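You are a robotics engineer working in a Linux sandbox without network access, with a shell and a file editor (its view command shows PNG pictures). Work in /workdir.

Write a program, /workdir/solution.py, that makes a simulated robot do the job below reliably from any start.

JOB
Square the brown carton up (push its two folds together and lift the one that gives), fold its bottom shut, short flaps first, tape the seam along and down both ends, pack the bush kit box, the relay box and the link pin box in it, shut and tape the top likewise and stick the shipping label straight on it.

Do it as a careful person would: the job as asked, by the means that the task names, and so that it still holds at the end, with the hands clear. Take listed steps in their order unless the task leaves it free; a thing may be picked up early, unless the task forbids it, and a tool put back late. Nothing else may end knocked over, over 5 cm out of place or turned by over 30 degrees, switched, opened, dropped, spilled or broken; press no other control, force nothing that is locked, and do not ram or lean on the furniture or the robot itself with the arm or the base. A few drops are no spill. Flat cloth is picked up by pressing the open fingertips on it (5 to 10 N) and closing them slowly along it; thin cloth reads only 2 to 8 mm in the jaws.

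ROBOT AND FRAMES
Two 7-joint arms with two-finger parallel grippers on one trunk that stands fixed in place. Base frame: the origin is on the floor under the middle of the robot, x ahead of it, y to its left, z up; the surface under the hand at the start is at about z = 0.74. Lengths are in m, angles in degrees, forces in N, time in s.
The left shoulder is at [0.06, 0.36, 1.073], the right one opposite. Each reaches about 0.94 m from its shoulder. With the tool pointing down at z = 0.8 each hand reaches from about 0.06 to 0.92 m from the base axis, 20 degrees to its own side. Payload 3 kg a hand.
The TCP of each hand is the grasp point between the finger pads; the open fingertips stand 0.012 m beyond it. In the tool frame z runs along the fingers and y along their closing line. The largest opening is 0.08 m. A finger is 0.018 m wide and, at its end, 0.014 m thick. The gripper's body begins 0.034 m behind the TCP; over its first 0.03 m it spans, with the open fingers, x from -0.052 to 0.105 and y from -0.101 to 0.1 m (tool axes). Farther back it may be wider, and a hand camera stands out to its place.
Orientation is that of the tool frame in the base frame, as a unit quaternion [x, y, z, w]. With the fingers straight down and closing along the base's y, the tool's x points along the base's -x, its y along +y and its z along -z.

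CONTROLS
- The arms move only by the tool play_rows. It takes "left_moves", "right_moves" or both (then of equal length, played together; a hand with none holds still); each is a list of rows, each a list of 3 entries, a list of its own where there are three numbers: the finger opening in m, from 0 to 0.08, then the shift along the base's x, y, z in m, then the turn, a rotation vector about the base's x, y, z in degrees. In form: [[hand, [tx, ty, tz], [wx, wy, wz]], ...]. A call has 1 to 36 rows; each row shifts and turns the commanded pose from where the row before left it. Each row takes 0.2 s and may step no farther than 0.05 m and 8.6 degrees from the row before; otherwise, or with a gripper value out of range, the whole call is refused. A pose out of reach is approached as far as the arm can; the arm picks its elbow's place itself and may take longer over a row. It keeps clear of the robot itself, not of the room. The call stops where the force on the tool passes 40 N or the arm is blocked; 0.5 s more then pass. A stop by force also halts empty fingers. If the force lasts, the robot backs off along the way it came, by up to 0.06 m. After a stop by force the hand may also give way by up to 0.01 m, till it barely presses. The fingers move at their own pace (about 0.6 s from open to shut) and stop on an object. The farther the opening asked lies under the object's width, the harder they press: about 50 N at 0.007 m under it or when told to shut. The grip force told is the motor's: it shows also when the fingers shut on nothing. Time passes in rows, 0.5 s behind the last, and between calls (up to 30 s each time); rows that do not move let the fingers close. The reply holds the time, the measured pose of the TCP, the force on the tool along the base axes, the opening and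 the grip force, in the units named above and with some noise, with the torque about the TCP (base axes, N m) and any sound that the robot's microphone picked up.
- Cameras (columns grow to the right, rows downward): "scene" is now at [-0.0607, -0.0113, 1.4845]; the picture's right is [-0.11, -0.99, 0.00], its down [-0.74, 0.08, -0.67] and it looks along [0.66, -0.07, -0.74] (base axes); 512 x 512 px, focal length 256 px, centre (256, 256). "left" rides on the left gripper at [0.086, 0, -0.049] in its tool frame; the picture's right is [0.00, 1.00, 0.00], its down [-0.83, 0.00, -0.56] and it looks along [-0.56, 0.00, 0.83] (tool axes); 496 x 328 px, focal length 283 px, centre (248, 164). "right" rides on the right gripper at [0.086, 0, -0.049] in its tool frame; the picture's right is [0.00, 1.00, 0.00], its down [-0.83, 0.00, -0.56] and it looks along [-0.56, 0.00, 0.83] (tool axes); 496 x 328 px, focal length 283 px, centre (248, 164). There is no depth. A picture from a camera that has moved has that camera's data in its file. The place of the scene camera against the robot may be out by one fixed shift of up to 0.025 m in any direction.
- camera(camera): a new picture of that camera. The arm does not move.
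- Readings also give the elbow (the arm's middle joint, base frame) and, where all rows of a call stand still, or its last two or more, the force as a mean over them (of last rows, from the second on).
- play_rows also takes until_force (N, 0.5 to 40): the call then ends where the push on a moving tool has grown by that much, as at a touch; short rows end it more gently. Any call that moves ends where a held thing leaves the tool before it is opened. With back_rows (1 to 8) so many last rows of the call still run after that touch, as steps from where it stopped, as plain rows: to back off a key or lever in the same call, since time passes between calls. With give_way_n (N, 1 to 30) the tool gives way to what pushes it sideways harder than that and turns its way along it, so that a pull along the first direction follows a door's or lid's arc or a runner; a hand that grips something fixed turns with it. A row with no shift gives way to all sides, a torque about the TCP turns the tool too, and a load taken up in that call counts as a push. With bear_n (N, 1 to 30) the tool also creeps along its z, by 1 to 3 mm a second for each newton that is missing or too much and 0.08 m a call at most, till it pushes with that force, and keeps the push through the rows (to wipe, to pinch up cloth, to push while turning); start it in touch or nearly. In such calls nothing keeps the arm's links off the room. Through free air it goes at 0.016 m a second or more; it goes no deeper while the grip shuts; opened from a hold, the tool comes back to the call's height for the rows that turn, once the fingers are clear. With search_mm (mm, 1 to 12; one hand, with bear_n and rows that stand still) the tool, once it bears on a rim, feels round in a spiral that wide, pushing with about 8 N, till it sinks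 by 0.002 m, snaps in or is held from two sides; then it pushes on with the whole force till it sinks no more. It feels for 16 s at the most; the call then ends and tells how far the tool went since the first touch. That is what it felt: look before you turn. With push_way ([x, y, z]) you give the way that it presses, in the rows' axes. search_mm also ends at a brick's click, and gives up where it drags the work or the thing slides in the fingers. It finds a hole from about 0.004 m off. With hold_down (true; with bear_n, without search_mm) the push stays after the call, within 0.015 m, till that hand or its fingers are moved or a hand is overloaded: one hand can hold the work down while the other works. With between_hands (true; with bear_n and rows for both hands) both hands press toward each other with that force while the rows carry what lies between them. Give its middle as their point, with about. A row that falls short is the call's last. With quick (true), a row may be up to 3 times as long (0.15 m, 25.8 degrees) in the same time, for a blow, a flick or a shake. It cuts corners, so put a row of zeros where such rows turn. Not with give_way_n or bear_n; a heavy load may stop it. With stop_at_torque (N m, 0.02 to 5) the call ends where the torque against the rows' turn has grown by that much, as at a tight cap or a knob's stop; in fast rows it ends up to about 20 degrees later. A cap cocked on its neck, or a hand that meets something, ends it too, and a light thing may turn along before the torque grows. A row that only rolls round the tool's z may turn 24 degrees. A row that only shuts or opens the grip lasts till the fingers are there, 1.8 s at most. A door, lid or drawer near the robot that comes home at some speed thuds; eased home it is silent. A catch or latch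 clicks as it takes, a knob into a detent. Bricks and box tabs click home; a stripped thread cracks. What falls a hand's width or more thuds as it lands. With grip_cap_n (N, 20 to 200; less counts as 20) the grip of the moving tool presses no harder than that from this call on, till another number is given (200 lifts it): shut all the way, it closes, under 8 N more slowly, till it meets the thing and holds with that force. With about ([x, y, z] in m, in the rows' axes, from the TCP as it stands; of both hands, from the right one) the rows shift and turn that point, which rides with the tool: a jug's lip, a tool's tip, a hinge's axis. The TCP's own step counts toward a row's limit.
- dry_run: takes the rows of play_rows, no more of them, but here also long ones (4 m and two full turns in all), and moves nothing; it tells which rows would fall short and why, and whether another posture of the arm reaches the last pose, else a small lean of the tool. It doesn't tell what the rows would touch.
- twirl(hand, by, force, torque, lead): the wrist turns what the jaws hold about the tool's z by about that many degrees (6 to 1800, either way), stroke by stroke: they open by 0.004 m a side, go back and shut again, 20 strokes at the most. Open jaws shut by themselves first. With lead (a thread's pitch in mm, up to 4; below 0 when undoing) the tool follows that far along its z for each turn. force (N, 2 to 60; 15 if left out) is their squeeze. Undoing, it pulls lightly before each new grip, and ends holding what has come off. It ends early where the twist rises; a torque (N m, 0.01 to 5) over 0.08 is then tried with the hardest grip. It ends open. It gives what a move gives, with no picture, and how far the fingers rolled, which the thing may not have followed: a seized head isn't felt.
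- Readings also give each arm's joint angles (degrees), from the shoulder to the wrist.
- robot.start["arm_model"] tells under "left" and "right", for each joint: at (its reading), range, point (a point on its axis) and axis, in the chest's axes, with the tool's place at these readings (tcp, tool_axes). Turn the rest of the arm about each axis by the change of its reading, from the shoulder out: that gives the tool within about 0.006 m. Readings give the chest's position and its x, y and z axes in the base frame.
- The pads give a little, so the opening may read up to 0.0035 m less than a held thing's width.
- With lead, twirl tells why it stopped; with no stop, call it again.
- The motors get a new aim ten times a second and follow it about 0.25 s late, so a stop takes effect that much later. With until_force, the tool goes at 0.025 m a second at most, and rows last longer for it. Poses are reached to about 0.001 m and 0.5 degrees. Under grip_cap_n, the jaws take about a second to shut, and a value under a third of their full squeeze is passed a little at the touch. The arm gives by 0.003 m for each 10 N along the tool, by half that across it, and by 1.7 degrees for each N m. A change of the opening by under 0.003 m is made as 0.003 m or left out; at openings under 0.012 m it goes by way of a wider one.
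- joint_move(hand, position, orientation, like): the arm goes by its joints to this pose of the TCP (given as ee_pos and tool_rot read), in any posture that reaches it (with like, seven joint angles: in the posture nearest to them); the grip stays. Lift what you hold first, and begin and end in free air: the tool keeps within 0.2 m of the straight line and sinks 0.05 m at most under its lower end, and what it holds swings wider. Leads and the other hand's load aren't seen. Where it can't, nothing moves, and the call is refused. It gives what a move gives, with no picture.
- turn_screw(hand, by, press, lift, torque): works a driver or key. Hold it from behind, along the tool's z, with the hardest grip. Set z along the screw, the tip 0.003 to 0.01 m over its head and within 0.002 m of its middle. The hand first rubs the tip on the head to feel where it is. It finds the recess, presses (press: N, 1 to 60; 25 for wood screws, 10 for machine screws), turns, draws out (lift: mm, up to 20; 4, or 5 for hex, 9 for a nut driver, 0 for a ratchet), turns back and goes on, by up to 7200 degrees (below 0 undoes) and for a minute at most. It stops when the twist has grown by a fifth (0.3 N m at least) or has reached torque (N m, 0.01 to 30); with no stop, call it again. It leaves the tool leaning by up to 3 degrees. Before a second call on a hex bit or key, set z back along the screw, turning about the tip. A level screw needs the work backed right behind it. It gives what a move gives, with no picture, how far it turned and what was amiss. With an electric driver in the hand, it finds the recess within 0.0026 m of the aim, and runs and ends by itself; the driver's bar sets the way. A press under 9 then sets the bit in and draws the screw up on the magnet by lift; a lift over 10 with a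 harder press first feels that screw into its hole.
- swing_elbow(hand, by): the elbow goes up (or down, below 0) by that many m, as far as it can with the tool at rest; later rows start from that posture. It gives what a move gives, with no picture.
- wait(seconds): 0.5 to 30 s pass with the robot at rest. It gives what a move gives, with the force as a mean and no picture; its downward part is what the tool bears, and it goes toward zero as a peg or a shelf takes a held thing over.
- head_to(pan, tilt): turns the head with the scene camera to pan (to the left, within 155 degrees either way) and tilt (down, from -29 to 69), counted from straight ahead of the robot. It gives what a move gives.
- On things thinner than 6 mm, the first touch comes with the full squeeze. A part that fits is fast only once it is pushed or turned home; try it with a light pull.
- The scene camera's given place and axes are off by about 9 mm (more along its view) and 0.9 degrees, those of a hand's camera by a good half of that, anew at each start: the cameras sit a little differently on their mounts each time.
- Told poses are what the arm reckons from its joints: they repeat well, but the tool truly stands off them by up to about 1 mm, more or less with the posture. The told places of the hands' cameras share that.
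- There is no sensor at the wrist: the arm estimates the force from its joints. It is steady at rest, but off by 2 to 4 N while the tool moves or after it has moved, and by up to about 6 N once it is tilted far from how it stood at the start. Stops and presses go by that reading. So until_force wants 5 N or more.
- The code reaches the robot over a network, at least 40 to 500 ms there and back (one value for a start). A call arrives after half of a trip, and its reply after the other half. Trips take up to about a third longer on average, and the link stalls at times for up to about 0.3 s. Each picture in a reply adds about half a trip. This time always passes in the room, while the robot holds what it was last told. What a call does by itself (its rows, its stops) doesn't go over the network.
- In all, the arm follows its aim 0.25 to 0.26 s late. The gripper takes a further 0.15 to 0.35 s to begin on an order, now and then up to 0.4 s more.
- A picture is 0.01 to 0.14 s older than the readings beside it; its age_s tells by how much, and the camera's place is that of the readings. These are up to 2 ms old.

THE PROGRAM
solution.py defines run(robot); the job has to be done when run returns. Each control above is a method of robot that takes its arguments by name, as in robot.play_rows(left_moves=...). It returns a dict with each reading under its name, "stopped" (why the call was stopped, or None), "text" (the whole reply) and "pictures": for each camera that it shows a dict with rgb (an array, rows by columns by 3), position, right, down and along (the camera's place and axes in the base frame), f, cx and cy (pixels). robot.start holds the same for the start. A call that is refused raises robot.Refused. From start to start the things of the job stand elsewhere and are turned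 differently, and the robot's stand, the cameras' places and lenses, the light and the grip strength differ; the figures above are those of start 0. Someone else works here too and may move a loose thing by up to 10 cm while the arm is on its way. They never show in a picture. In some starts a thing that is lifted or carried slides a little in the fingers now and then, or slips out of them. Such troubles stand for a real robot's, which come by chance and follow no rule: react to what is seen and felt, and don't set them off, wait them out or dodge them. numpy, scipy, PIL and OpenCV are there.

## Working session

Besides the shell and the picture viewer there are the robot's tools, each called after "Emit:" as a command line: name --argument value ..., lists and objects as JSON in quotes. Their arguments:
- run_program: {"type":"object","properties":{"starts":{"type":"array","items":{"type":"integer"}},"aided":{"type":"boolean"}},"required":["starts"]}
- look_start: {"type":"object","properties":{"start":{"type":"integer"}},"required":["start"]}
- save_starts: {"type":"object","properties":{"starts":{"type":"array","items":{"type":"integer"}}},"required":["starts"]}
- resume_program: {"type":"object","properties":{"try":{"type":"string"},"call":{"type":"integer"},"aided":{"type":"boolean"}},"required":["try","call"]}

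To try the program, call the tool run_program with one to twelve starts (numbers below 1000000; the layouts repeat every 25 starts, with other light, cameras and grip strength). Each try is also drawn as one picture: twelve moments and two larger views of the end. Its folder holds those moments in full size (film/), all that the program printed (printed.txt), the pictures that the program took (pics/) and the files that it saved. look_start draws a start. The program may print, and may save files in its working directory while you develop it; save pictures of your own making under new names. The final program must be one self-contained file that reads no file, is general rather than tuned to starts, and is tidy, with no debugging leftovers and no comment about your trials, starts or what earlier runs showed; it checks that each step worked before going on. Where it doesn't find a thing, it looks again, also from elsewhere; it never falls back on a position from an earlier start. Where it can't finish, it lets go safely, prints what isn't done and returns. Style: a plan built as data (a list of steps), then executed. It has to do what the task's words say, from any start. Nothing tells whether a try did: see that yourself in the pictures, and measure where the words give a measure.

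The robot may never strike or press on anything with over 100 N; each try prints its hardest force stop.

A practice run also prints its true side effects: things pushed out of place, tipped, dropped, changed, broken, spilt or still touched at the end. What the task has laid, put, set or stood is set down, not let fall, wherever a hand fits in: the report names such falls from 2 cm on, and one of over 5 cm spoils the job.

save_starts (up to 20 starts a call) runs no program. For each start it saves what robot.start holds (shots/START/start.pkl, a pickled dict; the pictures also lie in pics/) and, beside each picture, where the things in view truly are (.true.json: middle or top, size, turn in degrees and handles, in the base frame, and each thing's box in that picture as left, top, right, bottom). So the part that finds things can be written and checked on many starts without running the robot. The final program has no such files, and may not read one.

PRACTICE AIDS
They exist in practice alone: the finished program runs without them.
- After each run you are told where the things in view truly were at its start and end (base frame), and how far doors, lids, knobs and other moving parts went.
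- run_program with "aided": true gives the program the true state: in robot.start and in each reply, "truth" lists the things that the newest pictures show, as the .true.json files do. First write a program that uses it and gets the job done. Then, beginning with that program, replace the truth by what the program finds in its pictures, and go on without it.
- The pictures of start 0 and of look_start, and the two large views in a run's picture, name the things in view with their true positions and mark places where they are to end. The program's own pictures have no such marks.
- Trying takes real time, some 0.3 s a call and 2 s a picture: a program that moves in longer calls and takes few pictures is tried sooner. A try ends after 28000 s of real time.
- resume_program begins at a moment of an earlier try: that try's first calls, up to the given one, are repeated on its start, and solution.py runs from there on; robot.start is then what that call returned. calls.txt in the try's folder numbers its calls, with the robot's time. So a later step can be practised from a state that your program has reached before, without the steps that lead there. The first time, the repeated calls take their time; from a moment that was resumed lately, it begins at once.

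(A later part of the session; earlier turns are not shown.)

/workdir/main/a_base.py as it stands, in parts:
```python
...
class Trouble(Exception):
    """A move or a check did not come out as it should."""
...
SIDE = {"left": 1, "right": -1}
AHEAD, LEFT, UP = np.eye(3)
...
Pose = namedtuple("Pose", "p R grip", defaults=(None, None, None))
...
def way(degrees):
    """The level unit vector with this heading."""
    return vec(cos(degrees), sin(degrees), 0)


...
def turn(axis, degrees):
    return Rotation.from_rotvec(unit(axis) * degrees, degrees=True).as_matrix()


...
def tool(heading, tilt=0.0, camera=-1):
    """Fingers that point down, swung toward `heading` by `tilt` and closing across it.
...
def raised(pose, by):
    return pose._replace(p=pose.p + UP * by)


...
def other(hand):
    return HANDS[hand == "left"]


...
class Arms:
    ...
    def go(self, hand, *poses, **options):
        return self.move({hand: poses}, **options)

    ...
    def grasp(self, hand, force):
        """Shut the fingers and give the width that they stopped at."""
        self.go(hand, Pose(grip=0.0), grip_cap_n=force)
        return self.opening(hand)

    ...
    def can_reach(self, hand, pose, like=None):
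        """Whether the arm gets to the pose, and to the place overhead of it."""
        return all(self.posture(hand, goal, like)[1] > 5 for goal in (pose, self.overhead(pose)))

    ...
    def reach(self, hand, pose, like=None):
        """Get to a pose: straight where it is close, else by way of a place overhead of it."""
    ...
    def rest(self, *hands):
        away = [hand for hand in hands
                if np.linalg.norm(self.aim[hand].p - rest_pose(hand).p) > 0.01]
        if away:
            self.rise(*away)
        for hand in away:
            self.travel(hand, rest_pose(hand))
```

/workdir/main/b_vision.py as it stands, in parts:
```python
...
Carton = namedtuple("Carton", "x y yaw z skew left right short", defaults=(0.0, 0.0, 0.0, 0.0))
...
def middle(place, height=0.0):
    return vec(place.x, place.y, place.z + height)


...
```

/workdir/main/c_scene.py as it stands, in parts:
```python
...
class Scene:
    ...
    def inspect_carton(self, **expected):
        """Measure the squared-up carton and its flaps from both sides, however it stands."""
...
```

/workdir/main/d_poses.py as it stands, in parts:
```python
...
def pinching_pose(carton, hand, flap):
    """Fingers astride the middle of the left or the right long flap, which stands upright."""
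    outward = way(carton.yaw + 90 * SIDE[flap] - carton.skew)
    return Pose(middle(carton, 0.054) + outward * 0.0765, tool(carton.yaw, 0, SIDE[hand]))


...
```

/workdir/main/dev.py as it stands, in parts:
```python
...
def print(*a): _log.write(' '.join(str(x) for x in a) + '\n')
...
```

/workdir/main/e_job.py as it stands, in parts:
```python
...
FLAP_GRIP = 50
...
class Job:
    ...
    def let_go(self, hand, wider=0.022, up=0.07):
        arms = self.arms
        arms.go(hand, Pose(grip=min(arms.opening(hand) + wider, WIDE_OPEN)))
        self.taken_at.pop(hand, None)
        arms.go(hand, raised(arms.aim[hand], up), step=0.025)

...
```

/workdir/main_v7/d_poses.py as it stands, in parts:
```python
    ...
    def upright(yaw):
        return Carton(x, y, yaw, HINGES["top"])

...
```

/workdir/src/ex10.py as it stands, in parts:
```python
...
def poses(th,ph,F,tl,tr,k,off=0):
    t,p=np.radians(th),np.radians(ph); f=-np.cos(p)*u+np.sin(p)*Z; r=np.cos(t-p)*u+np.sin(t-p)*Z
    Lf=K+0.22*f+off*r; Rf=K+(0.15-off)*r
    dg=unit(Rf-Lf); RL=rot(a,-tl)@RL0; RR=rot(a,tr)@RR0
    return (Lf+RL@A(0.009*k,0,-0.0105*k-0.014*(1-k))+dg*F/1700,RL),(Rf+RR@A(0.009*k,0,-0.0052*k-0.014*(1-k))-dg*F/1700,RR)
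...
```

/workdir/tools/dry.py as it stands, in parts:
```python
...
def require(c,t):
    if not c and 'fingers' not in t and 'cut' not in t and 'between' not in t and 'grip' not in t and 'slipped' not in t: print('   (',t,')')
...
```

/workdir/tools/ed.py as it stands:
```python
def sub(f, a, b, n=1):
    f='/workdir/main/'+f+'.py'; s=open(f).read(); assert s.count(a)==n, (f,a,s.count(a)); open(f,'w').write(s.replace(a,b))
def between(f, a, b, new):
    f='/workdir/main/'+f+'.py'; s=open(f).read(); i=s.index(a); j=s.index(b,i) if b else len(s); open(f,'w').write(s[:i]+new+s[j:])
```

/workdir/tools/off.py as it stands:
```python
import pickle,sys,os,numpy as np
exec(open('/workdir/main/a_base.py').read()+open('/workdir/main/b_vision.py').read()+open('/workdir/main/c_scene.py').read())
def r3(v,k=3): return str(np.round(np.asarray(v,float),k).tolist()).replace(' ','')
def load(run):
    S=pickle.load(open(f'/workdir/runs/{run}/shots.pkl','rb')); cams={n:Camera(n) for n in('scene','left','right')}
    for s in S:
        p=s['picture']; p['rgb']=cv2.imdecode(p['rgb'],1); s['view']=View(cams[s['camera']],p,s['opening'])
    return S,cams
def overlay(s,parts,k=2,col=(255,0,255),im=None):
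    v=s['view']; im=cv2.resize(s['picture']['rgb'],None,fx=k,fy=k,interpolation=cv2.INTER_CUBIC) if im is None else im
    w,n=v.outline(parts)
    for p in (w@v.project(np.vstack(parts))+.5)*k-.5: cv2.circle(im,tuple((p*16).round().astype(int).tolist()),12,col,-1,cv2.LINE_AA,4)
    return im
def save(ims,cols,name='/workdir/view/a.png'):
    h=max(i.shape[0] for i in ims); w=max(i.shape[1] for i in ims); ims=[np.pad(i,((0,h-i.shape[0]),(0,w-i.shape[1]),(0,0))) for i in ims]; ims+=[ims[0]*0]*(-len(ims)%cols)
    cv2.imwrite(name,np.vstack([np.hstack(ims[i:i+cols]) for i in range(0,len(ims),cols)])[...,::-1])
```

Emit:
run_program --starts '[36,13,23]' --aided true

```text
start 36: the program ran to its end; ended at 84 s after 47 calls; force stops 0; side effects: parcel bushes is still touched; picture: runs/099_start36/film.png
truly, at the start (base frame, m): brown carton middle [0.736, 0.005, 0.742], turned -102.0 degrees; bush kit box middle [0.699, -0.332, 0.758], turned -84.0 degrees; brown carton inside top [0.692, 0.015, 0.818], turned -102.0 degrees; relay box middle [0.581, 0.205, 0.758], turned 148.0 degrees; link pin box middle [0.75, 0.209, 0.755], turned -11.0 degrees; shipping label middle [0.881, -0.242, 0.815], turned -116.0 degrees; brown carton right bottom flap middle [0.613, -0.158, 0.744], turned to -0.0 degrees (shut 90.0, open 0.0); brown carton back bottom flap middle [0.617, -0.122, 0.751], turned to 0.0 degrees (shut 90.0, open 0.0); brown carton right wall middle [0.696, -0.176, 0.744], turned to 2.0 degrees (shut 90.0, open 0.0); brown carton back wall middle [0.704, -0.141, 0.751], turned to 178.0 degrees (shut 90.0, open 0.0); red tape gun middle [0.742, 0.353, 0.769], turned -4.0 degrees; brown carton left bottom flap middle [0.66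, 0.058, 0.748], turned to 0.0 degrees (shut 90.0, open 0.0); brown carton front bottom flap middle [0.649, 0.024, 0.742], turned to 0.0 degrees (shut 90.0, open 0.0); brown carton back top flap middle [0.791, -0.16, 0.751], turned to 0.0 degrees (shut 90.0, open 0.0); brown carton left wall middle [0.743, 0.039, 0.748], turned to 2.0 degrees (shut 90.0, open 0.0); label feeder middle [0.904, -0.253, 0.777], turned -116.0 degrees
truly, at the end (base frame, m): brown carton middle [0.736, 0.005, 0.742], turned -102.0 degrees; bush kit box middle [0.629, -0.357, 0.758], turned -90.0 degrees; brown carton inside top [0.692, 0.015, 0.818], turned -102.0 degrees; relay box middle [0.581, 0.205, 0.758], turned 148.0 degrees; link pin box middle [0.75, 0.209, 0.755], turned -11.0 degrees; shipping label middle [0.881, -0.242, 0.815], turned -116.0 degrees; brown carton right wall middle [0.696, -0.176, 0.744], turned to 2.0 degrees (shut 90.0, open 0.0); brown carton right top flap middle [0.779, -0.194, 0.744], turned to -0.0 degrees (shut 90.0, open 0.0); brown carton back wall middle [0.704, -0.141, 0.751], turned to 178.0 degrees (shut 90.0, open 0.0); brown carton back top flap middle [0.791, -0.16, 0.751], turned to 0.0 degrees (shut 90.0, open 0.0); label feeder middle [0.904, -0.253, 0.777], turned -116.0 degrees; brown carton back bottom flap middle [0.617, -0.122, 0.751], turned to 0.0 degrees (shut 90.0, open 0.0); brown carton front top flap middle [0.823, -0.014, 0.742], turned to 0.0 degrees (shut 90.0, open 0.0); brown carton front bottom flap middle [0.649, 0.024, 0.742], turned to 0.0 degrees (shut 90.0, open 0.0); brown carton left wall middle [0.743, 0.039, 0.748], turned to 2.0 degrees (shut 90.0, open 0.0); brown carton left top flap middle [0.826, 0.021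, 0.748], turned to 0.0 degrees (shut 90.0, open 0.0)
truly, parts that move: brown carton right bottom flap turns from 90 (shut) to 0 (open) degrees: -0 at the start, -0 to -0 on the way, -0 at the end; brown carton back bottom flap turns from 90 (shut) to 0 (open) degrees: 0 at the start, 0 to 0 on the way, 0 at the end; brown carton right wall turns from 90 (shut) to 0 (open) degrees: 2 at the start, 2 to 2 on the way, 2 at the end; brown carton back wall turns from 90 (shut) to 0 (open) degrees: 178 at the start, 178 to 178 on the way, 178 at the end; brown carton left bottom flap turns from 90 (shut) to 0 (open) degrees: 0 at the start, 0 to 0 on the way, 0 at the end; brown carton front bottom flap turns from 90 (shut) to 0 (open) degrees: 0 at the start, 0 to 0 on the way, 0 at the end; brown carton back top flap turns from 90 (shut) to 0 (open) degrees: 0 at the start, 0 to 0 on the way, 0 at the end; brown carton left wall turns from 90 (shut) to 0 (open) degrees: 2 at the start, 2 to 2 on the way, 2 at the end

start 13: the program ran to its end; ended at 99 s after 48 calls; force stops 0; side effects: none; picture: runs/099_start13/film.png
truly, at the start (base frame, m): bush kit box middle [0.722, -0.299, 0.758], turned 111.0 degrees; brown carton inside top [0.681, 0.097, 0.818], turned -106.0 degrees; relay box middle [0.819, 0.281, 0.758], turned 160.0 degrees; link pin box middle [0.698, 0.282, 0.755], turned 19.0 degrees; shipping label middle [0.841, -0.257, 0.815], turned -106.0 degrees; brown carton right bottom flap middle [0.59, -0.069, 0.744], turned to -0.0 degrees (shut 90.0, open 0.0); brown carton back bottom flap middle [0.596, -0.034, 0.751], turned to 0.0 degrees (shut 90.0, open 0.0); brown carton right wall middle [0.671, -0.093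, 0.744], turned to 2.0 degrees (shut 90.0, open 0.0); brown carton left bottom flap middle [0.652, 0.142, 0.748], turned to 0.0 degrees (shut 90.0, open 0.0); brown carton back wall middle [0.681, -0.06, 0.751], turned to 178.0 degrees (shut 90.0, open 0.0); brown carton front bottom flap middle [0.638, 0.109, 0.742], turned to 0.0 degrees (shut 90.0, open 0.0); brown carton right top flap middle [0.752, -0.117, 0.744], turned to -0.0 degrees (shut 90.0, open 0.0); brown carton back top flap middle [0.766, -0.085, 0.751], turned to 0.0 degrees (shut 90.0, open 0.0); brown carton left wall middle [0.733, 0.118, 0.748], turned to 2.0 degrees (shut 90.0, open 0.0); label feeder middle [0.866, -0.264, 0.777], turned -106.0 degrees; brown carton left top flap middle [0.815, 0.094, 0.748], turned to 0.0 degrees (shut 90.0, open 0.0)
truly, at the end (base frame, m): brown carton middle [0.723, 0.084, 0.742], turned -106.0 degrees; bush kit box middle [0.641, -0.261, 0.758], turned 113.0 degrees; brown carton inside top [0.681, 0.097, 0.818], turned -106.0 degrees; relay box middle [0.819, 0.281, 0.758], turned 160.0 degrees; link pin box middle [0.698, 0.282, 0.755], turned 19.0 degrees; shipping label middle [0.841, -0.257, 0.815], turned -106.0 degrees; label feeder middle [0.866, -0.264, 0.777], turned -106.0 degrees; brown carton back top flap middle [0.766, -0.085, 0.751], turned to 0.0 degrees (shut 90.0, open 0.0); brown carton back wall middle [0.681, -0.06, 0.751], turned to 178.0 degrees (shut 90.0, open 0.0); brown carton back bottom flap middle [0.596, -0.034, 0.751], turned to 0.0 degrees (shut 90.0, open 0.0); brown carton front top flap middle [0.809, 0.059, 0.742], turned to 0.0 degrees (shut 90.0, open 0.0); brown carton left top flap middle [0.815, 0.094, 0.748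], turned to 0.0 degrees (shut 90.0, open 0.0); brown carton left wall middle [0.733, 0.118, 0.748], turned to 2.0 degrees (shut 90.0, open 0.0); brown carton front bottom flap middle [0.638, 0.109, 0.742], turned to 0.0 degrees (shut 90.0, open 0.0)
truly, parts that move: brown carton right bottom flap turns from 90 (shut) to 0 (open) degrees: -0 at the start, -0 to -0 on the way, -0 at the end; brown carton back bottom flap turns from 90 (shut) to 0 (open) degrees: 0 at the start, 0 to 0 on the way, 0 at the end; brown carton right wall turns from 90 (shut) to 0 (open) degrees: 2 at the start, 2 to 2 on the way, 2 at the end; brown carton left bottom flap turns from 90 (shut) to 0 (open) degrees: 0 at the start, 0 to 0 on the way, 0 at the end; brown carton back wall turns from 90 (shut) to 0 (open) degrees: 178 at the start, 178 to 178 on the way, 178 at the end; brown carton front bottom flap turns from 90 (shut) to 0 (open) degrees: 0 at the start, 0 to 0 on the way, 0 at the end; brown carton right top flap turns from 90 (shut) to 0 (open) degrees: -0 at the start, -0 to -0 on the way, -0 at the end; brown carton back top flap turns from 90 (shut) to 0 (open) degrees: 0 at the start, 0 to 0 on the way, 0 at the end

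start 23: the program ran to its end; ended at 139 s after 68 calls; force stops 0; side effects: parcel label is still touched; picture: runs/099_start23/film.png
truly, at the start (base frame, m): bush kit box middle [0.697, -0.281, 0.758], turned 156.0 degrees; brown carton inside top [0.686, 0.116, 0.818], turned -111.0 degrees; relay box middle [0.559, 0.2, 0.758], turned 109.0 degrees; link pin box middle [0.649, 0.275, 0.755], turned 1.0 degrees; shipping label middle [0.825, -0.205, 0.815], turned -113.0 degrees; brown carton right wall middle [0.662, -0.073, 0.744], turned to 2.0 degrees (shut 90.0, open 0.0); brown carton right bottom flap middle [0.583, -0.043, 0.744], turned to -0.0 degrees (shut 90.0, open 0.0); brown carton back wall middle [0.675, -0.04, 0.751], turned to 178.0 degrees (shut 90.0, open 0.0); brown carton back bottom flap middle [0.591, -0.009, 0.751], turned to 0.0 degrees (shut 90.0, open 0.0); brown carton right top flap middle [0.742, -0.103, 0.744], turned to -0.0 degrees (shut 90.0, open 0.0); brown carton back top flap middle [0.758, -0.071, 0.751], turned to 0.0 degrees (shut 90.0, open 0.0); label feeder middle [0.849, -0.216, 0.777], turned -113.0 degrees; brown carton left bottom flap middle [0.66, 0.163, 0.748], turned to 0.0 degrees (shut 90.0, open 0.0); brown carton front bottom flap middle [0.644, 0.132, 0.742], turned to 0.0 degrees (shut 90.0, open 0.0); brown carton left wall middle [0.74, 0.133, 0.748], turned to 2.0 degrees (shut 90.0, open 0.0)
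truly, at the end (base frame, m): brown carton middle [0.727, 0.101, 0.742], turned -111.0 degrees; bush kit box middle [0.66, -0.525, 0.758], turned -90.0 degrees; brown carton inside top [0.686, 0.116, 0.818], turned -111.0 degrees; relay box middle [0.559, 0.2, 0.758], turned 109.0 degrees; link pin box middle [0.649, 0.275, 0.755], turned 1.0 degrees; shipping label middle [0.63, 0.054, 0.928], turned -65.0 degrees; brown carton back bottom flap middle [0.591, -0.009, 0.751], turned to 0.0 degrees (shut 90.0, open 0.0); brown carton back wall middle [0.675, -0.04, 0.751], turned to 178.0 degrees (shut 90.0, open 0.0); brown carton front bottom flap middle [0.644, 0.132, 0.742], turned to 0.0 degrees (shut 90.0, open 0.0); brown carton left bottom flap middle [0.66, 0.163, 0.748], turned to 0.0 degrees (shut 90.0, open 0.0); brown carton left wall middle [0.74, 0.133, 0.748], turned to 2.0 degrees (shut 90.0, open 0.0); brown carton back top flap middle [0.758, -0.071, 0.751], turned to 0.0 degrees (shut 90.0, open 0.0); brown carton front top flap middle [0.811, 0.069, 0.742], turned to 0.0 degrees (shut 90.0, open 0.0); brown carton left top flap middle [0.819, 0.103, 0.748], turned to 0.0 degrees (shut 90.0, open 0.0); label feeder middle [0.849, -0.216, 0.777], turned -113.0 degrees; red tape gun middle [0.729, 0.46, 0.769], turned 2.0 degrees
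truly, parts that move: brown carton right wall turns from 90 (shut) to 0 (open) degrees: 2 at the start, 2 to 2 on the way, 2 at the end; brown carton right bottom flap turns from 90 (shut) to 0 (open) degrees: -0 at the start, -0 to -0 on the way, -0 at the end; brown carton back wall turns from 90 (shut) to 0 (open) degrees: 178 at the start, 178 to 178 on the way, 178 at the end; brown carton back bottom flap turns from 90 (shut) to 0 (open) degrees: 0 at the start, 0 to 0 on the way, 0 at the end; brown carton right top flap turns from 90 (shut) to 0 (open) degrees: -0 at the start, -0 to -0 on the way, -0 at the end; brown carton back top flap turns from 90 (shut) to 0 (open) degrees: 0 at the start, 0 to 0 on the way, 0 at the end; brown carton left bottom flap turns from 90 (shut) to 0 (open) degrees: 0 at the start, 0 to 0 on the way, 0 at the end; brown carton front bottom flap turns from 90 (shut) to 0 (open) degrees: 0 at the start, 0 to 0 on the way, 0 at the end
```

```bash
cd /workdir && for d in runs/099*; do echo $d; grep -v "fit [^l]" $d/log.txt | cut -c1-220; done
```

```text
runs/099_start13
   fit link pin box [0.702,0.279] 20.0 q0.00 err 4.5 -2.7 1.0
   fit label [0.832,-0.255] -20.0 q0.00 err -8.9 2.2 -4.0
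   fit label [0.839,-0.256] -16.4 q1.00 err -2.2 1.3 -0.4
ecent call last):
  File "solution.py", line 2174, in run
    job.survey(); job.set_aside("bush kit box")
                  ~~~~~~~~~~~~~^^^^^^^^^^^^^^^^
  File "solution.py", line 1524, in set_aside
    self.pick_up(name, hand, taking, taking.grip - 0.027, BOX_GRIP)
    ~~~~~~~~~~~~^^^^^^^^^^^^^^^^^^^^^^^^^^^^^^^^^^^^^^^^^^^^^^^^^^^
  File "solution.py", line 1336, in pick_up
    require(abs(arms.grasp(hand, force) - width) < 0.015, f"the {name} is not in the fingers")
    ~~~~~~~^^^^^^^^^^^^^^^^^^^^^^^^^^^^^^^^^^^^^^^^^^^^^^^^^^^^^^^^^^^^^^^^^^^^^^^^^^^^^^^^^^^
  File "solution.py", line 21, in require
    raise Trouble(complaint)
<run_path>.Trouble: the bush kit box is not in the fingers

runs/099_start23
   fit link pin box [0.651,0.276] 10.0 q0.00 err 1.9 0.7 9.0
   fit label [0.821,-0.203] -21.7 q1.00 err -3.8 2.4 1.3
   fit label [0.825,-0.204] -23.5 q1.00 err -0.1 0.8 -0.5
   down 0 mm [0,0,0]
   fit label [0.825,-0.204] -23.5 q1.00 err 0.0 0.7 -0.5
under g0.0499 [-1,1,1] G0 ('[13,0,19]', '[0,-1,0]', '0', 0, [0.814, 0.816])
lifted g0.0200 [-1,1,0] G0 ('[19,0,23]', '[3,-1,10]', '1', 0, [0.815, 0.834])
shut g0.0005 [1,1,0] G48 ('[19,-1,27]', '[6,-1,14]', '1', 0, [0.815, 0.842])
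drawn g0.0005 [0,1,0] G48 ('[30,-1,-7]', '[-61,-1,104]', '-0', 55, [0.874, 0.964])
carried g0.0005 [2,-1,0] G48 ('[30,0,-8]', '[-282,160,113]', '0', 55, [0.883, 0.974])
{'name': 'label feeder', 'centre': [0.849, -0.216, 0.777], 'size': [0.12, 0.118, 0.075], 'yaw': -113.0, 'tilt': 0, 'foot_top_z': [0.74, 0.815]}
runs/099_start36
   fit link pin box [0.752,0.208] 0.0 q0.00 err 1.9 -1.0 11.0
   fit label [0.872,-0.243] -30.0 q0.00 err -9.0 -1.2 -4.0
   fit label [0.88,-0.243] -25.9 q0.99 err -1.0 -1.1 0.1
Traceback (most recent call last):
  File "solution.py", line 2174, in run
    job.survey(); job.set_aside("bush kit box")
                  ~~~~~~~~~~~~~^^^^^^^^^^^^^^^^
  File "solution.py", line 1524, in set_aside
    self.pick_up(name, hand, taking, taking.grip - 0.027, BOX_GRIP)
    ~~~~~~~~~~~~^^^^^^^^^^^^^^^^^^^^^^^^^^^^^^^^^^^^^^^^^^^^^^^^^^^
  File "solution.py", line 1332, in pick_up
    require(not arms.go(hand, pose, step=0.01, until_force=9), "the fingers met something")
    ~~~~~~~^^^^^^^^^^^^^^^^^^^^^^^^^^^^^^^^^^^^^^^^^^^^^^^^^^^^^^^^^^^^^^^^^^^^^^^^^^^^^^^^
  File "solution.py", line 21, in require
    raise Trouble(complaint)
<run_path>.Trouble: the fingers met something
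```

```bash
cd /workdir && sed -i 's/job.survey(); job.set_aside("bush kit box")/execute(job, [PLAN[0], Step("x", Job.set_aside, ("bush kit box",))])/' x/e_label.py && tools/B extra=x/e_label.py
```

```text
(no output)
```

Emit:
run_program --starts '[36,13]' --aided true

```text
start 36: the program ran to its end; ended at 124 s after 69 calls; force stops 0; side effects: parcel label is still touched; picture: runs/100_start36/film.png
truly, at the start (base frame, m): brown carton middle [0.736, 0.005, 0.742], turned -102.0 degrees; bush kit box middle [0.699, -0.332, 0.758], turned -84.0 degrees; brown carton inside top [0.692, 0.015, 0.818], turned -102.0 degrees; relay box middle [0.581, 0.205, 0.758], turned 148.0 degrees; link pin box middle [0.75, 0.209, 0.755], turned -11.0 degrees; shipping label middle [0.881, -0.242, 0.815], turned -116.0 degrees; brown carton right bottom flap middle [0.613, -0.158, 0.744], turned to -0.0 degrees (shut 90.0, open 0.0); brown carton back bottom flap middle [0.617, -0.122, 0.751], turned to 0.0 degrees (shut 90.0, open 0.0); brown carton right wall middle [0.696, -0.176, 0.744], turned to 2.0 degrees (shut 90.0, open 0.0); brown carton back wall middle [0.704, -0.141, 0.751], turned to 178.0 degrees (shut 90.0, open 0.0); red tape gun middle [0.742, 0.353, 0.769], turned -4.0 degrees; brown carton left bottom flap middle [0.66, 0.058, 0.748], turned to 0.0 degrees (shut 90.0, open 0.0); brown carton front bottom flap middle [0.649, 0.024, 0.742], turned to 0.0 degrees (shut 90.0, open 0.0); brown carton back top flap middle [0.791, -0.16, 0.751], turned to 0.0 degrees (shut 90.0, open 0.0); brown carton left wall middle [0.743, 0.039, 0.748], turned to 2.0 degrees (shut 90.0, open 0.0); label feeder middle [0.904, -0.253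, 0.777], turned -116.0 degrees
truly, at the end (base frame, m): brown carton middle [0.736, 0.005, 0.742], turned -102.0 degrees; bush kit box middle [0.66, -0.508, 0.758], turned -90.0 degrees; brown carton inside top [0.692, 0.015, 0.818], turned -102.0 degrees; relay box middle [0.581, 0.205, 0.758], turned 148.0 degrees; link pin box middle [0.75, 0.209, 0.755], turned -11.0 degrees; shipping label middle [0.629, 0.056, 0.928], turned -65.0 degrees; brown carton left bottom flap middle [0.66, 0.058, 0.748], turned to 0.0 degrees (shut 90.0, open 0.0); brown carton front bottom flap middle [0.649, 0.024, 0.742], turned to 0.0 degrees (shut 90.0, open 0.0); brown carton left wall middle [0.743, 0.039, 0.748], turned to 2.0 degrees (shut 90.0, open 0.0); brown carton back bottom flap middle [0.617, -0.122, 0.751], turned to 0.0 degrees (shut 90.0, open 0.0); brown carton back wall middle [0.704, -0.141, 0.751], turned to 178.0 degrees (shut 90.0, open 0.0); brown carton left top flap middle [0.826, 0.021, 0.748], turned to 0.0 degrees (shut 90.0, open 0.0); brown carton front top flap middle [0.823, -0.014, 0.742], turned to 0.0 degrees (shut 90.0, open 0.0); brown carton back top flap middle [0.791, -0.16, 0.751], turned to 0.0 degrees (shut 90.0, open 0.0); red tape gun middle [0.742, 0.353, 0.769], turned -4.0 degrees
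truly, parts that move: brown carton right bottom flap turns from 90 (shut) to 0 (open) degrees: -0 at the start, -0 to -0 on the way, -0 at the end; brown carton back bottom flap turns from 90 (shut) to 0 (open) degrees: 0 at the start, 0 to 0 on the way, 0 at the end; brown carton right wall turns from 90 (shut) to 0 (open) degrees: 2 at the start, 2 to 2 on the way, 2 at the end; brown carton back wall turns from 90 (shut) to 0 (open) degrees: 178 at the start, 178 to 178 on the way, 178 at the end; brown carton left bottom flap turns from 90 (shut) to 0 (open) degrees: 0 at the start, 0 to 0 on the way, 0 at the end; brown carton front bottom flap turns from 90 (shut) to 0 (open) degrees: 0 at the start, 0 to 0 on the way, 0 at the end; brown carton back top flap turns from 90 (shut) to 0 (open) degrees: 0 at the start, 0 to 0 on the way, 0 at the end; brown carton left wall turns from 90 (shut) to 0 (open) degrees: 2 at the start, 2 to 2 on the way, 2 at the end

start 13: the program ran to its end; ended at 141 s after 69 calls; force stops 0; side effects: parcel label is still touched; picture: runs/100_start13/film.png
truly, at the start (base frame, m): bush kit box middle [0.722, -0.299, 0.758], turned 111.0 degrees; brown carton inside top [0.681, 0.097, 0.818], turned -106.0 degrees; relay box middle [0.819, 0.281, 0.758], turned 160.0 degrees; link pin box middle [0.698, 0.282, 0.755], turned 19.0 degrees; shipping label middle [0.841, -0.257, 0.815], turned -106.0 degrees; brown carton right bottom flap middle [0.59, -0.069, 0.744], turned to -0.0 degrees (shut 90.0, open 0.0); brown carton back bottom flap middle [0.596, -0.034, 0.751], turned to 0.0 degrees (shut 90.0, open 0.0); brown carton right wall middle [0.671, -0.093, 0.744], turned to 2.0 degrees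 (shut 90.0, open 0.0); brown carton left bottom flap middle [0.652, 0.142, 0.748], turned to 0.0 degrees (shut 90.0, open 0.0); brown carton back wall middle [0.681, -0.06, 0.751], turned to 178.0 degrees (shut 90.0, open 0.0); brown carton front bottom flap middle [0.638, 0.109, 0.742], turned to 0.0 degrees (shut 90.0, open 0.0); brown carton right top flap middle [0.752, -0.117, 0.744], turned to -0.0 degrees (shut 90.0, open 0.0); brown carton back top flap middle [0.766, -0.085, 0.751], turned to 0.0 degrees (shut 90.0, open 0.0); brown carton left wall middle [0.733, 0.118, 0.748], turned to 2.0 degrees (shut 90.0, open 0.0); label feeder middle [0.866, -0.264, 0.777], turned -106.0 degrees; brown carton left top flap middle [0.815, 0.094, 0.748], turned to 0.0 degrees (shut 90.0, open 0.0)
truly, at the end (base frame, m): brown carton middle [0.723, 0.084, 0.742], turned -106.0 degrees; bush kit box middle [0.661, -0.51, 0.758], turned 90.0 degrees; brown carton inside top [0.681, 0.097, 0.818], turned -106.0 degrees; relay box middle [0.819, 0.281, 0.758], turned 160.0 degrees; link pin box middle [0.698, 0.282, 0.755], turned 19.0 degrees; shipping label middle [0.631, 0.055, 0.928], turned -65.0 degrees; brown carton back bottom flap middle [0.596, -0.034, 0.751], turned to 0.0 degrees (shut 90.0, open 0.0); brown carton front bottom flap middle [0.638, 0.109, 0.742], turned to 0.0 degrees (shut 90.0, open 0.0); brown carton back wall middle [0.681, -0.06, 0.751], turned to 178.0 degrees (shut 90.0, open 0.0); brown carton left bottom flap middle [0.652, 0.142, 0.748], turned to 0.0 degrees (shut 90.0, open 0.0); brown carton left wall middle [0.733, 0.118, 0.748], turned to 2.0 degrees (shut 90.0, open 0.0); brown carton back top flap middle [0.766, -0.085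, 0.751], turned to 0.0 degrees (shut 90.0, open 0.0); brown carton front top flap middle [0.809, 0.059, 0.742], turned to 0.0 degrees (shut 90.0, open 0.0); brown carton left top flap middle [0.815, 0.094, 0.748], turned to 0.0 degrees (shut 90.0, open 0.0); label feeder middle [0.866, -0.264, 0.777], turned -106.0 degrees
truly, parts that move: brown carton right bottom flap turns from 90 (shut) to 0 (open) degrees: -0 at the start, -0 to -0 on the way, -0 at the end; brown carton back bottom flap turns from 90 (shut) to 0 (open) degrees: 0 at the start, 0 to 0 on the way, 0 at the end; brown carton right wall turns from 90 (shut) to 0 (open) degrees: 2 at the start, 2 to 2 on the way, 2 at the end; brown carton left bottom flap turns from 90 (shut) to 0 (open) degrees: 0 at the start, 0 to 0 on the way, 0 at the end; brown carton back wall turns from 90 (shut) to 0 (open) degrees: 178 at the start, 178 to 178 on the way, 178 at the end; brown carton front bottom flap turns from 90 (shut) to 0 (open) degrees: 0 at the start, 0 to 0 on the way, 0 at the end; brown carton right top flap turns from 90 (shut) to 0 (open) degrees: -0 at the start, -0 to -0 on the way, -0 at the end; brown carton back top flap turns from 90 (shut) to 0 (open) degrees: 0 at the start, 0 to 0 on the way, 0 at the end
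```

```bash
cd /workdir && for d in runs/100*; do echo $d; grep -v "fit [^l]\|fit link" $d/log.txt | cut -c1-220; done
```

```text
runs/100_start13
   fit label [0.832,-0.255] -20.0 q0.00 err -8.8 2.2 -4.0
   fit label [0.839,-0.256] -16.4 q1.00 err -2.2 1.5 -0.4
   down 1 mm [0,0,0]
   fit label [0.839,-0.256] -16.4 q1.00 err -2.1 1.4 -0.4
under g0.0502 [0,1,0] G0 ('[15,0,20]', '[2,-1,0]', '1', 0, [0.814, 0.816])
lifted g0.0202 [1,1,0] G0 ('[22,-1,22]', '[5,-1,9]', '1', 0, [0.815, 0.834])
shut g0.0003 [2,-1,1] G46 ('[21,-1,27]', '[8,-1,14]', '1', 0, [0.815, 0.842])
drawn g0.0003 [0,1,0] G46 ('[31,0,-7]', '[-60,0,104]', '1', 55, [0.874, 0.964])
carried g0.0003 [0,2,1] G46 ('[31,-1,-8]', '[-287,239,113]', '0', 55, [0.883, 0.974])
{'name': 'label feeder', 'centre': [0.866, -0.264, 0.777], 'size': [0.12, 0.118, 0.075], 'yaw': -106.0, 'tilt': 0, 'foot_top_z': [0.74, 0.815]}
runs/100_start36
   fit label [0.875,-0.244] -30.0 q0.00 err -6.1 -1.8 -4.0
   fit label [0.88,-0.243] -25.9 q0.99 err -0.8 -1.1 0.1
   down 0 mm [0,-1,0]
   fit label [0.88,-0.243] -25.9 q0.98 err -0.6 -0.7 0.1
under g0.0490 [0,0,1] G0 ('[13,1,19]', '[0,1,0]', '-0', 0, [0.814, 0.816])
lifted g0.0200 [1,0,1] G0 ('[20,0,22]', '[3,1,10]', '-0', 0, [0.815, 0.834])
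shut g0.0004 [1,0,1] G56 ('[19,1,27]', '[6,1,14]', '-0', 0, [0.815, 0.842])
drawn g0.0004 [0,-1,1] G56 ('[29,1,-8]', '[-62,1,104]', '0', 55, [0.874, 0.964])
carried g0.0004 [1,-1,1] G56 ('[29,1,-8]', '[-358,158,113]', '-0', 56, [0.883, 0.974])
{'name': 'label feeder', 'centre': [0.904, -0.253, 0.777], 'size': [0.12, 0.118, 0.075], 'yaw': -116.0, 'tilt': 0, 'foot_top_z': [0.74, 0.815]}
```

```bash
cd /workdir && cat > /tmp/e.py <<'EOF'
exec(open('tools/ed.py').read())
between('d_poses','def pinching_pose','def on_top','''def pinching_pose(carton, hand, flap, bend):
    """Fingers astride the middle of the left or the right long flap, bent in from upright."""
    outward = way(carton.yaw + 90 * SIDE[flap] - carton.skew)
    fold = turn(way(carton.yaw), bend * SIDE[flap])
    return Pose(middle(carton) + outward * 0.0765 + fold @ UP * 0.054,
                fold @ tool(carton.yaw, 0, SIDE[hand]))


''')
between('e_job','    def swivel','    def fold_short_flaps','''    def pinching_path(self, carton, goal):
        """The hand and its poses for sliding the carton; a flap that is far off is bent nearer."""
        stages = [Carton(*values) for values in np.linspace(carton, goal, 10)]
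        for bend in (0, 25):
            paths = [(hand, [pinching_pose(stage, hand, flap, angle)
                             for stage, angle in zip(stages, np.linspace(bend, 0, 10))])
                     for flap in reversed(HANDS) for hand in HANDS if getattr(carton, flap) < 25]
            paths = [(hand, poses) for hand, poses in paths if self.arms.can_reach(hand, poses[0])]
            if paths:
                return max(paths, key=lambda path: sum(self.arms.can_reach(path[0], pose)
                                                       for pose in path[1][3::3]))
        raise Trouble("no upright flap is within reach")

    def swivel(self, yaw):
        """Pinch an upright long flap and slide the carton round until its seam has this heading."""
        arms, scene = self.arms, self.scene
        for _ in range(3):
            carton = scene.carton
            goal = carton._replace(x=self.site[0], y=self.site[1], yaw=yaw)
            if np.linalg.norm(middle(carton) - middle(goal)) < 0.022 and abs(carton.yaw - yaw) < 6:
                return
            hand, (first, *sliding) = self.pinching_path(carton, goal)
            arms.rest(other(hand))
            arms.reach(hand, Pose(first.p - first.R[:, 2] * 0.06, first.R, 0.05))
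            arms.go(hand, first, step=0.02)
            require(0.001 < arms.grasp(hand, FLAP_GRIP) < 0.008, "the flap is not in the fingers")
            arms.go(hand, *(raised(pose, 0.001) for pose in sliding))
            self.let_go(hand, 0.04)
            scene.inspect_carton(x=goal.x, y=goal.y, yaw=yaw)
        raise Trouble("the carton does not slide into place")

''')
EOF
python /tmp/e.py; grep -n -B8 -A14 "TROUBLE" runs/094_start41/log.txt | cut -c1-170 | head -50;  grep -n -B3 -A3 "TROUBLE" runs/094_start47/log.txt | cut -c1-170 | head -24; cat > /tmp/v.py <<'EOF'
exec(open('/workdir/tools/off.py').read())
S,c=load('094_start47')
k=[i for i,s in enumerate(S) if 'red tape gun' in s['truth'] and s['truth']['red tape gun']['tilt']>45 and s['truth']['red tape gun']['foot_top_z'][0]<0.75]
print(k,len(S),S[k[0]]['truth']['red tape gun'])
j=[i for i,s in enumerate(S) if i<k[0] and s['camera']=='left' and 'red tape gun' in s['truth']][-2:]
print([S[i]['truth']['red tape gun'] for i in j])
save([S[i]['picture']['rgb'] for i in j+[i for i in k if S[i]['camera']=='left'][:4]],2)
EOF
python /tmp/v.py
```

```text
12-[1] move the boxes out of the way #42 t70 real 52
13-   fit relay box [0.578,0.172] 83.3 q1.00 err 0.6 0.5 0.3
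14-   down -0 mm [0,1,0]
15-   fit bush kit box [0.734,-0.394] -83.9 q0.68 err -1.3 -0.1 -0.9
16-   fit bush kit box [0.738,-0.394] 96.4 q0.40 err 3.3 0.0 -0.6
17-   down 0 mm [0,0,1]
18-   fit link pin box [0.808,0.227] -12.8 q0.93 err 1.9 0.2 0.2
19-   #73 STOP stopped in row 7 (left hand): the held thing left the tool; the commanded pose is now the  [0,-1,1] [1,1,0]
20:   TROUBLE #73 stopped in row 7 (left hand): the held thing left the tool; the commanded pose is now the measured one @ clear_boxes:1540,set_aside:1526
21-Could not move the boxes out of the way: stopped in row 7 (left hand): the held thing left the tool; the commanded pose is now the measured one
22-[1] move the boxes out of the way #78 t148 real 114
23-   fit link pin box [0.809,0.208] 8.8 q1.00 err 1.4 0.0 -0.2
24-   down 0 mm [1,1,-2]
25-[2] make room round the flat carton #89 t171 real 134
26-   fit flat carton [0.706,-0.043] -96.7 q0.96 err -5.5 0.2 -0.7
27-   fit flat carton [0.693,-0.029] -97.4 q0.97 err -4.8 0.5 -0.4
28-[3] move the boxes that it hemmed in #103 t200 real 163
29-[4] square the carton up #103 t200 real 163
30-   fit carton [0.6707,0.0321] 50.7 z0.917 [-8,-1,2,1] q0.87 | true [0.663,0.023,0.911] -130 b:0,0,0,0 t:0,0,0,0 w98
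31-[5] turn the carton's ends to the hands #121 t247 real 215
32-   fit carton [0.6609,0.0472] 89.9 z0.917 [7,0,1,2] q0.87 | true [0.66,0.055,0.911] -90 b:0,0,0,0 t:0,0,0,0 w83
33-[6] fold the short bottom flaps #136 t269 real 233
34-   #146 STOP stopped in row 12 (right hand): the held thing left the tool; the commanded pose is now th [1,1,8] [1,-2,7]
35:   TROUBLE #146 stopped in row 12 (right hand): the held thing left the tool; the commanded pose is now the measured one @ fold_short_flaps:1666,through:1653
36-Could not fold the short bottom flaps: stopped in row 12 (right hand): the held thing left the tool; the commanded pose is now the measured one
37-   fit carton [0.6973,0.043] 95.5 z0.917 [2,3,20,22] q0.13 | true [0.737,0.045,0.91] -87 b:32,-1,82,87 t:0,0,0,0 w91
38-   fit carton [0.7368,0.0459] 92.1 z0.917 [-1,33,0,31] q0.63 | true [0.737,0.045,0.91] -87 b:32,-1,82,87 t:0,0,0,0 w91
39-   fit carton [0.7367,0.0459] 92.1 z0.917 [-1,34,0,29] q0.62 | true [0.737,0.045,0.91] -87 b:32,-1,82,87 t:0,0,0,0 w91
40-   fit carton [0.7368,0.0459] 92.1 z0.917 [-1,34,0,30] q0.63 | true [0.737,0.045,0.91] -87 b:32,-1,82,87 t:0,0,0,0 w91
41-   fit carton [0.7367,0.0458] 92.2 z0.917 [-1,34,0,29] q0.62 | true [0.737,0.045,0.91] -87 b:32,-1,82,87 t:0,0,0,0 w91
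42-   fit carton [0.7338,0.0456] 93.8 z0.917 [0,6,-80,22] q0.41 | true [0.737,0.045,0.91] -87 b:32,-1,82,87 t:0,0,0,0 w91
43-   fit carton [0.7282,0.0457] 95.6 z0.917 [0,-35,-74,29] q0.33 | true [0.737,0.045,0.91] -87 b:32,-1,82,87 t:0,0,0,0 w91
44-   fit carton [0.7367,0.0457] 92.0 z0.917 [-2,32,0,56] q0.60 | true [0.737,0.045,0.91] -87 b:32,-1,82,87 t:0,0,0,0 w91
45-   fit carton [0.7367,0.0457] 92.0 z0.917 [-2,32,0,56] q0.60 | true [0.737,0.045,0.91] -87 b:32,-1,82,87 t:0,0,0,0 w91
46-   fit carton [0.7365,0.0457] 92.1 z0.917 [-2,33,0,66] q0.60 | true [0.737,0.045,0.91] -87 b:32,-1,82,87 t:0,0,0,0 w91
47-   fit carton [0.7365,0.0457] 92.1 z0.917 [-2,33,0,65] q0.61 | true [0.737,0.045,0.91] -87 b:32,-1,82,87 t:0,0,0,0 w91
48-   fit carton [0.7592,0.0467] 82.0 z0.917 [-13,-2,43,48] q0.31 | true [0.737,0.045,0.91] -87 b:32,-1,82,87 t:0,0,0,0 w91
49-   fit carton [0.737,0.0459] 92.0 z0.917 [0,32,40,20] q0.41 | true [0.737,0.045,0.91] -87 b:32,-1,82,87 t:0,0,0,0 w91
50-   fit carton [0.7367,0.0454] 91.9 z0.917 [-1,33,55,64] q0.44 | true [0.737,0.045,0.91] -87 b:32,-1,82,87 t:0,0,0,0 w91
51-   fit carton [0.7368,0.0459] 92.0 z0.917 [0,48,43,21] q0.39 | true [0.737,0.045,0.91] -87 b:32,-1,82,87 t:0,0,0,0 w91
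52-   fit carton [0.7356,0.0453] 92.0 z0.917 [-2,94,99,73] q0.40 | true [0.737,0.045,0.91] -87 b:32,-1,82,87 t:0,0,0,0 w91
53-   fit carton [0.7356,0.0453] 92.0 z0.917 [-2,91,99,74] q0.39 | true [0.737,0.045,0.91] -87 b:32,-1,82,87 t:0,0,0,0 w91
54-[5] turn the carton's ends to the hands #159 t329 real 290
55:   TROUBLE #159 no upright flap is within reach @ swivel:1619,require:21
56-Could not turn the carton's ends to the hands: no upright flap is within reach
57-   fit carton [0.7377,0.0474] 91.9 z0.917 [0,32,1,56] q0.60 | true [0.737,0.045,0.91] -87 b:32,-1,82,87 t:0,0,0,0 w91
58-   fit carton [0.7376,0.0474] 91.9 z0.917 [1,32,1,56] q0.60 | true [0.737,0.045,0.91] -87 b:32,-1,82,87 t:0,0,0,0 w91
59-   fit carton [0.7376,0.0474] 91.9 z0.917 [0,32,1,57] q0.60 | true [0.737,0.045,0.91] -87 b:32,-1,82,87 t:0,0,0,0 w91
60-   fit carton [0.7379,0.047] 91.7 z0.917 [1,32,1,29] q0.57 | true [0.737,0.045,0.91] -87 b:32,-1,82,87 t:0,0,0,0 w91
61-   fit carton [0.7377,0.047] 91.8 z0.917 [1,32,1,41] q0.61 | true [0.737,0.045,0.91] -87 b:32,-1,82,87 t:0,0,0,0 w91
80-   held tape gun [0.0,1.3,-1.8] [0.4,-0.1] q1.00
81-   #401 heard thud
82-   #401 STOP stopped in row 4 (left hand): the held thing left the tool; the commanded pose is now the  [-1,-2,1] [0,0,0]
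83:   TROUBLE #401 stopped in row 4 (left hand): the held thing left the tool; the commanded pose is now the measured one @ tape:1728,take_gun:1704
84-Could not tape the top: stopped in row 4 (left hand): the held thing left the tool; the commanded pose is now the measured one
85-   fit carton [0.6363,0.0339] 26.8 z0.844 [3,48,40,85] q0.75 | true [0.636,0.034,0.748] -154 b:90,90,89,89 t:38,38,87,87 w91
86-[22] tape the top #412 t834 real 775
87:   TROUBLE #492 the tape gun cannot be made out @ tape:1728,take_gun:1697
88-Could not tape the top: the tape gun cannot be made out
89-   fit carton [0.6365,0.0341] 26.7 z0.844 [3,48,40,85] q0.76 | true [0.636,0.034,0.748] -154 b:90,90,89,89 t:38,38,87,87 w91
90-[22] tape the top #501 t948 real 851
91:   TROUBLE #571 the tape gun cannot be made out @ tape:1728,take_gun:1697
92-Could not tape the top: the tape gun cannot be made out
93-   fit carton [0.6364,0.0338] 26.7 z0.844 [3,48,40,85] q0.74 | true [0.636,0.034,0.748] -154 b:90,90,89,89 t:38,38,87,87 w91
94-[22] tape the top #580 t1053 real 918
95:   TROUBLE #660 the tape gun cannot be made out @ tape:1728,take_gun:1697
96-Could not tape the top: the tape gun cannot be made out
97-   fit carton [0.6365,0.0341] 26.8 z0.844 [3,48,40,85] q0.75 | true [0.636,0.034,0.748] -154 b:90,90,89,89 t:38,38,87,87 w91
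98-[22] tape the top #669 t1166 real 991
99:   TROUBLE #749 the tape gun cannot be made out @ tape:1728,take_gun:1697
100-Could not tape the top: the tape gun cannot be made out
101-   fit carton [0.6363,0.0338] 26.7 z0.844 [3,47,40,85] q0.76 | true [0.636,0.034,0.748] -154 b:90,90,89,89 t:38,38,87,87 w91
102-[22] tape the top #758 t1274 real 1064
103:   TROUBLE #838 the tape gun cannot be made out @ tape:1728,take_gun:1697
[58, 59, 60, 61, 62, 63, 64, 65, 66, 67, 68, 69, 70, 71, 72, 73, 74, 75, 76, 77, 78, 79, 80, 81, 82, 83, 84, 85, 86, 87, 88, 89, 90, 91, 92, 93, 94, 95, 96, 97, 98, 99, 100, 101, 102, 103, 104, 105, 106, 107, 108, 109, 110, 111, 112, 113, 114, 115, 116, 117, 118, 119, 120, 121, 122, 123, 124, 125, 126, 127, 128, 129, 130, 131, 132, 133, 134, 135, 136, 137, 138, 139, 140, 141, 142, 143, 144, 145, 146, 147, 148, 149, 150, 151, 152, 153, 154, 155, 156, 157, 158, 159, 160, 161, 162, 163, 164, 165, 166, 167, 168, 169, 170, 171, 172, 173, 174, 175, 176, 177, 178, 179, 180, 181, 182, 183, 184, 185, 186, 187, 188, 189, 190, 191, 192, 193, 194, 195, 196, 197, 198, 199, 200, 201, 202, 203, 204, 205, 206, 207, 208, 209, 210, 211, 212, 213, 214, 215] 216 {'name': 'red tape gun', 'centre': [0.744, 0.277, 0.786], 'size': [0.307, 0.125, 0.058], 'yaw': 1.0, 'tilt': 90, 'foot_top_z': [0.706, 0.865], 'handles': [[0.653, 0.275, 0.758]]}
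[{'name': 'red tape gun', 'centre': [0.734, 0.368, 0.769], 'size': [0.307, 0.125, 0.058], 'yaw': 13.0, 'tilt': 0, 'foot_top_z': [0.74, 0.798], 'handles': [[0.647, 0.33, 0.769]]}, {'name': 'red tape gun', 'centre': [0.734, 0.369, 0.769], 'size': [0.307, 0.125, 0.058], 'yaw': 14.0, 'tilt': 0, 'foot_top_z': [0.74, 0.798], 'handles': [[0.647, 0.33, 0.769]]}]
```

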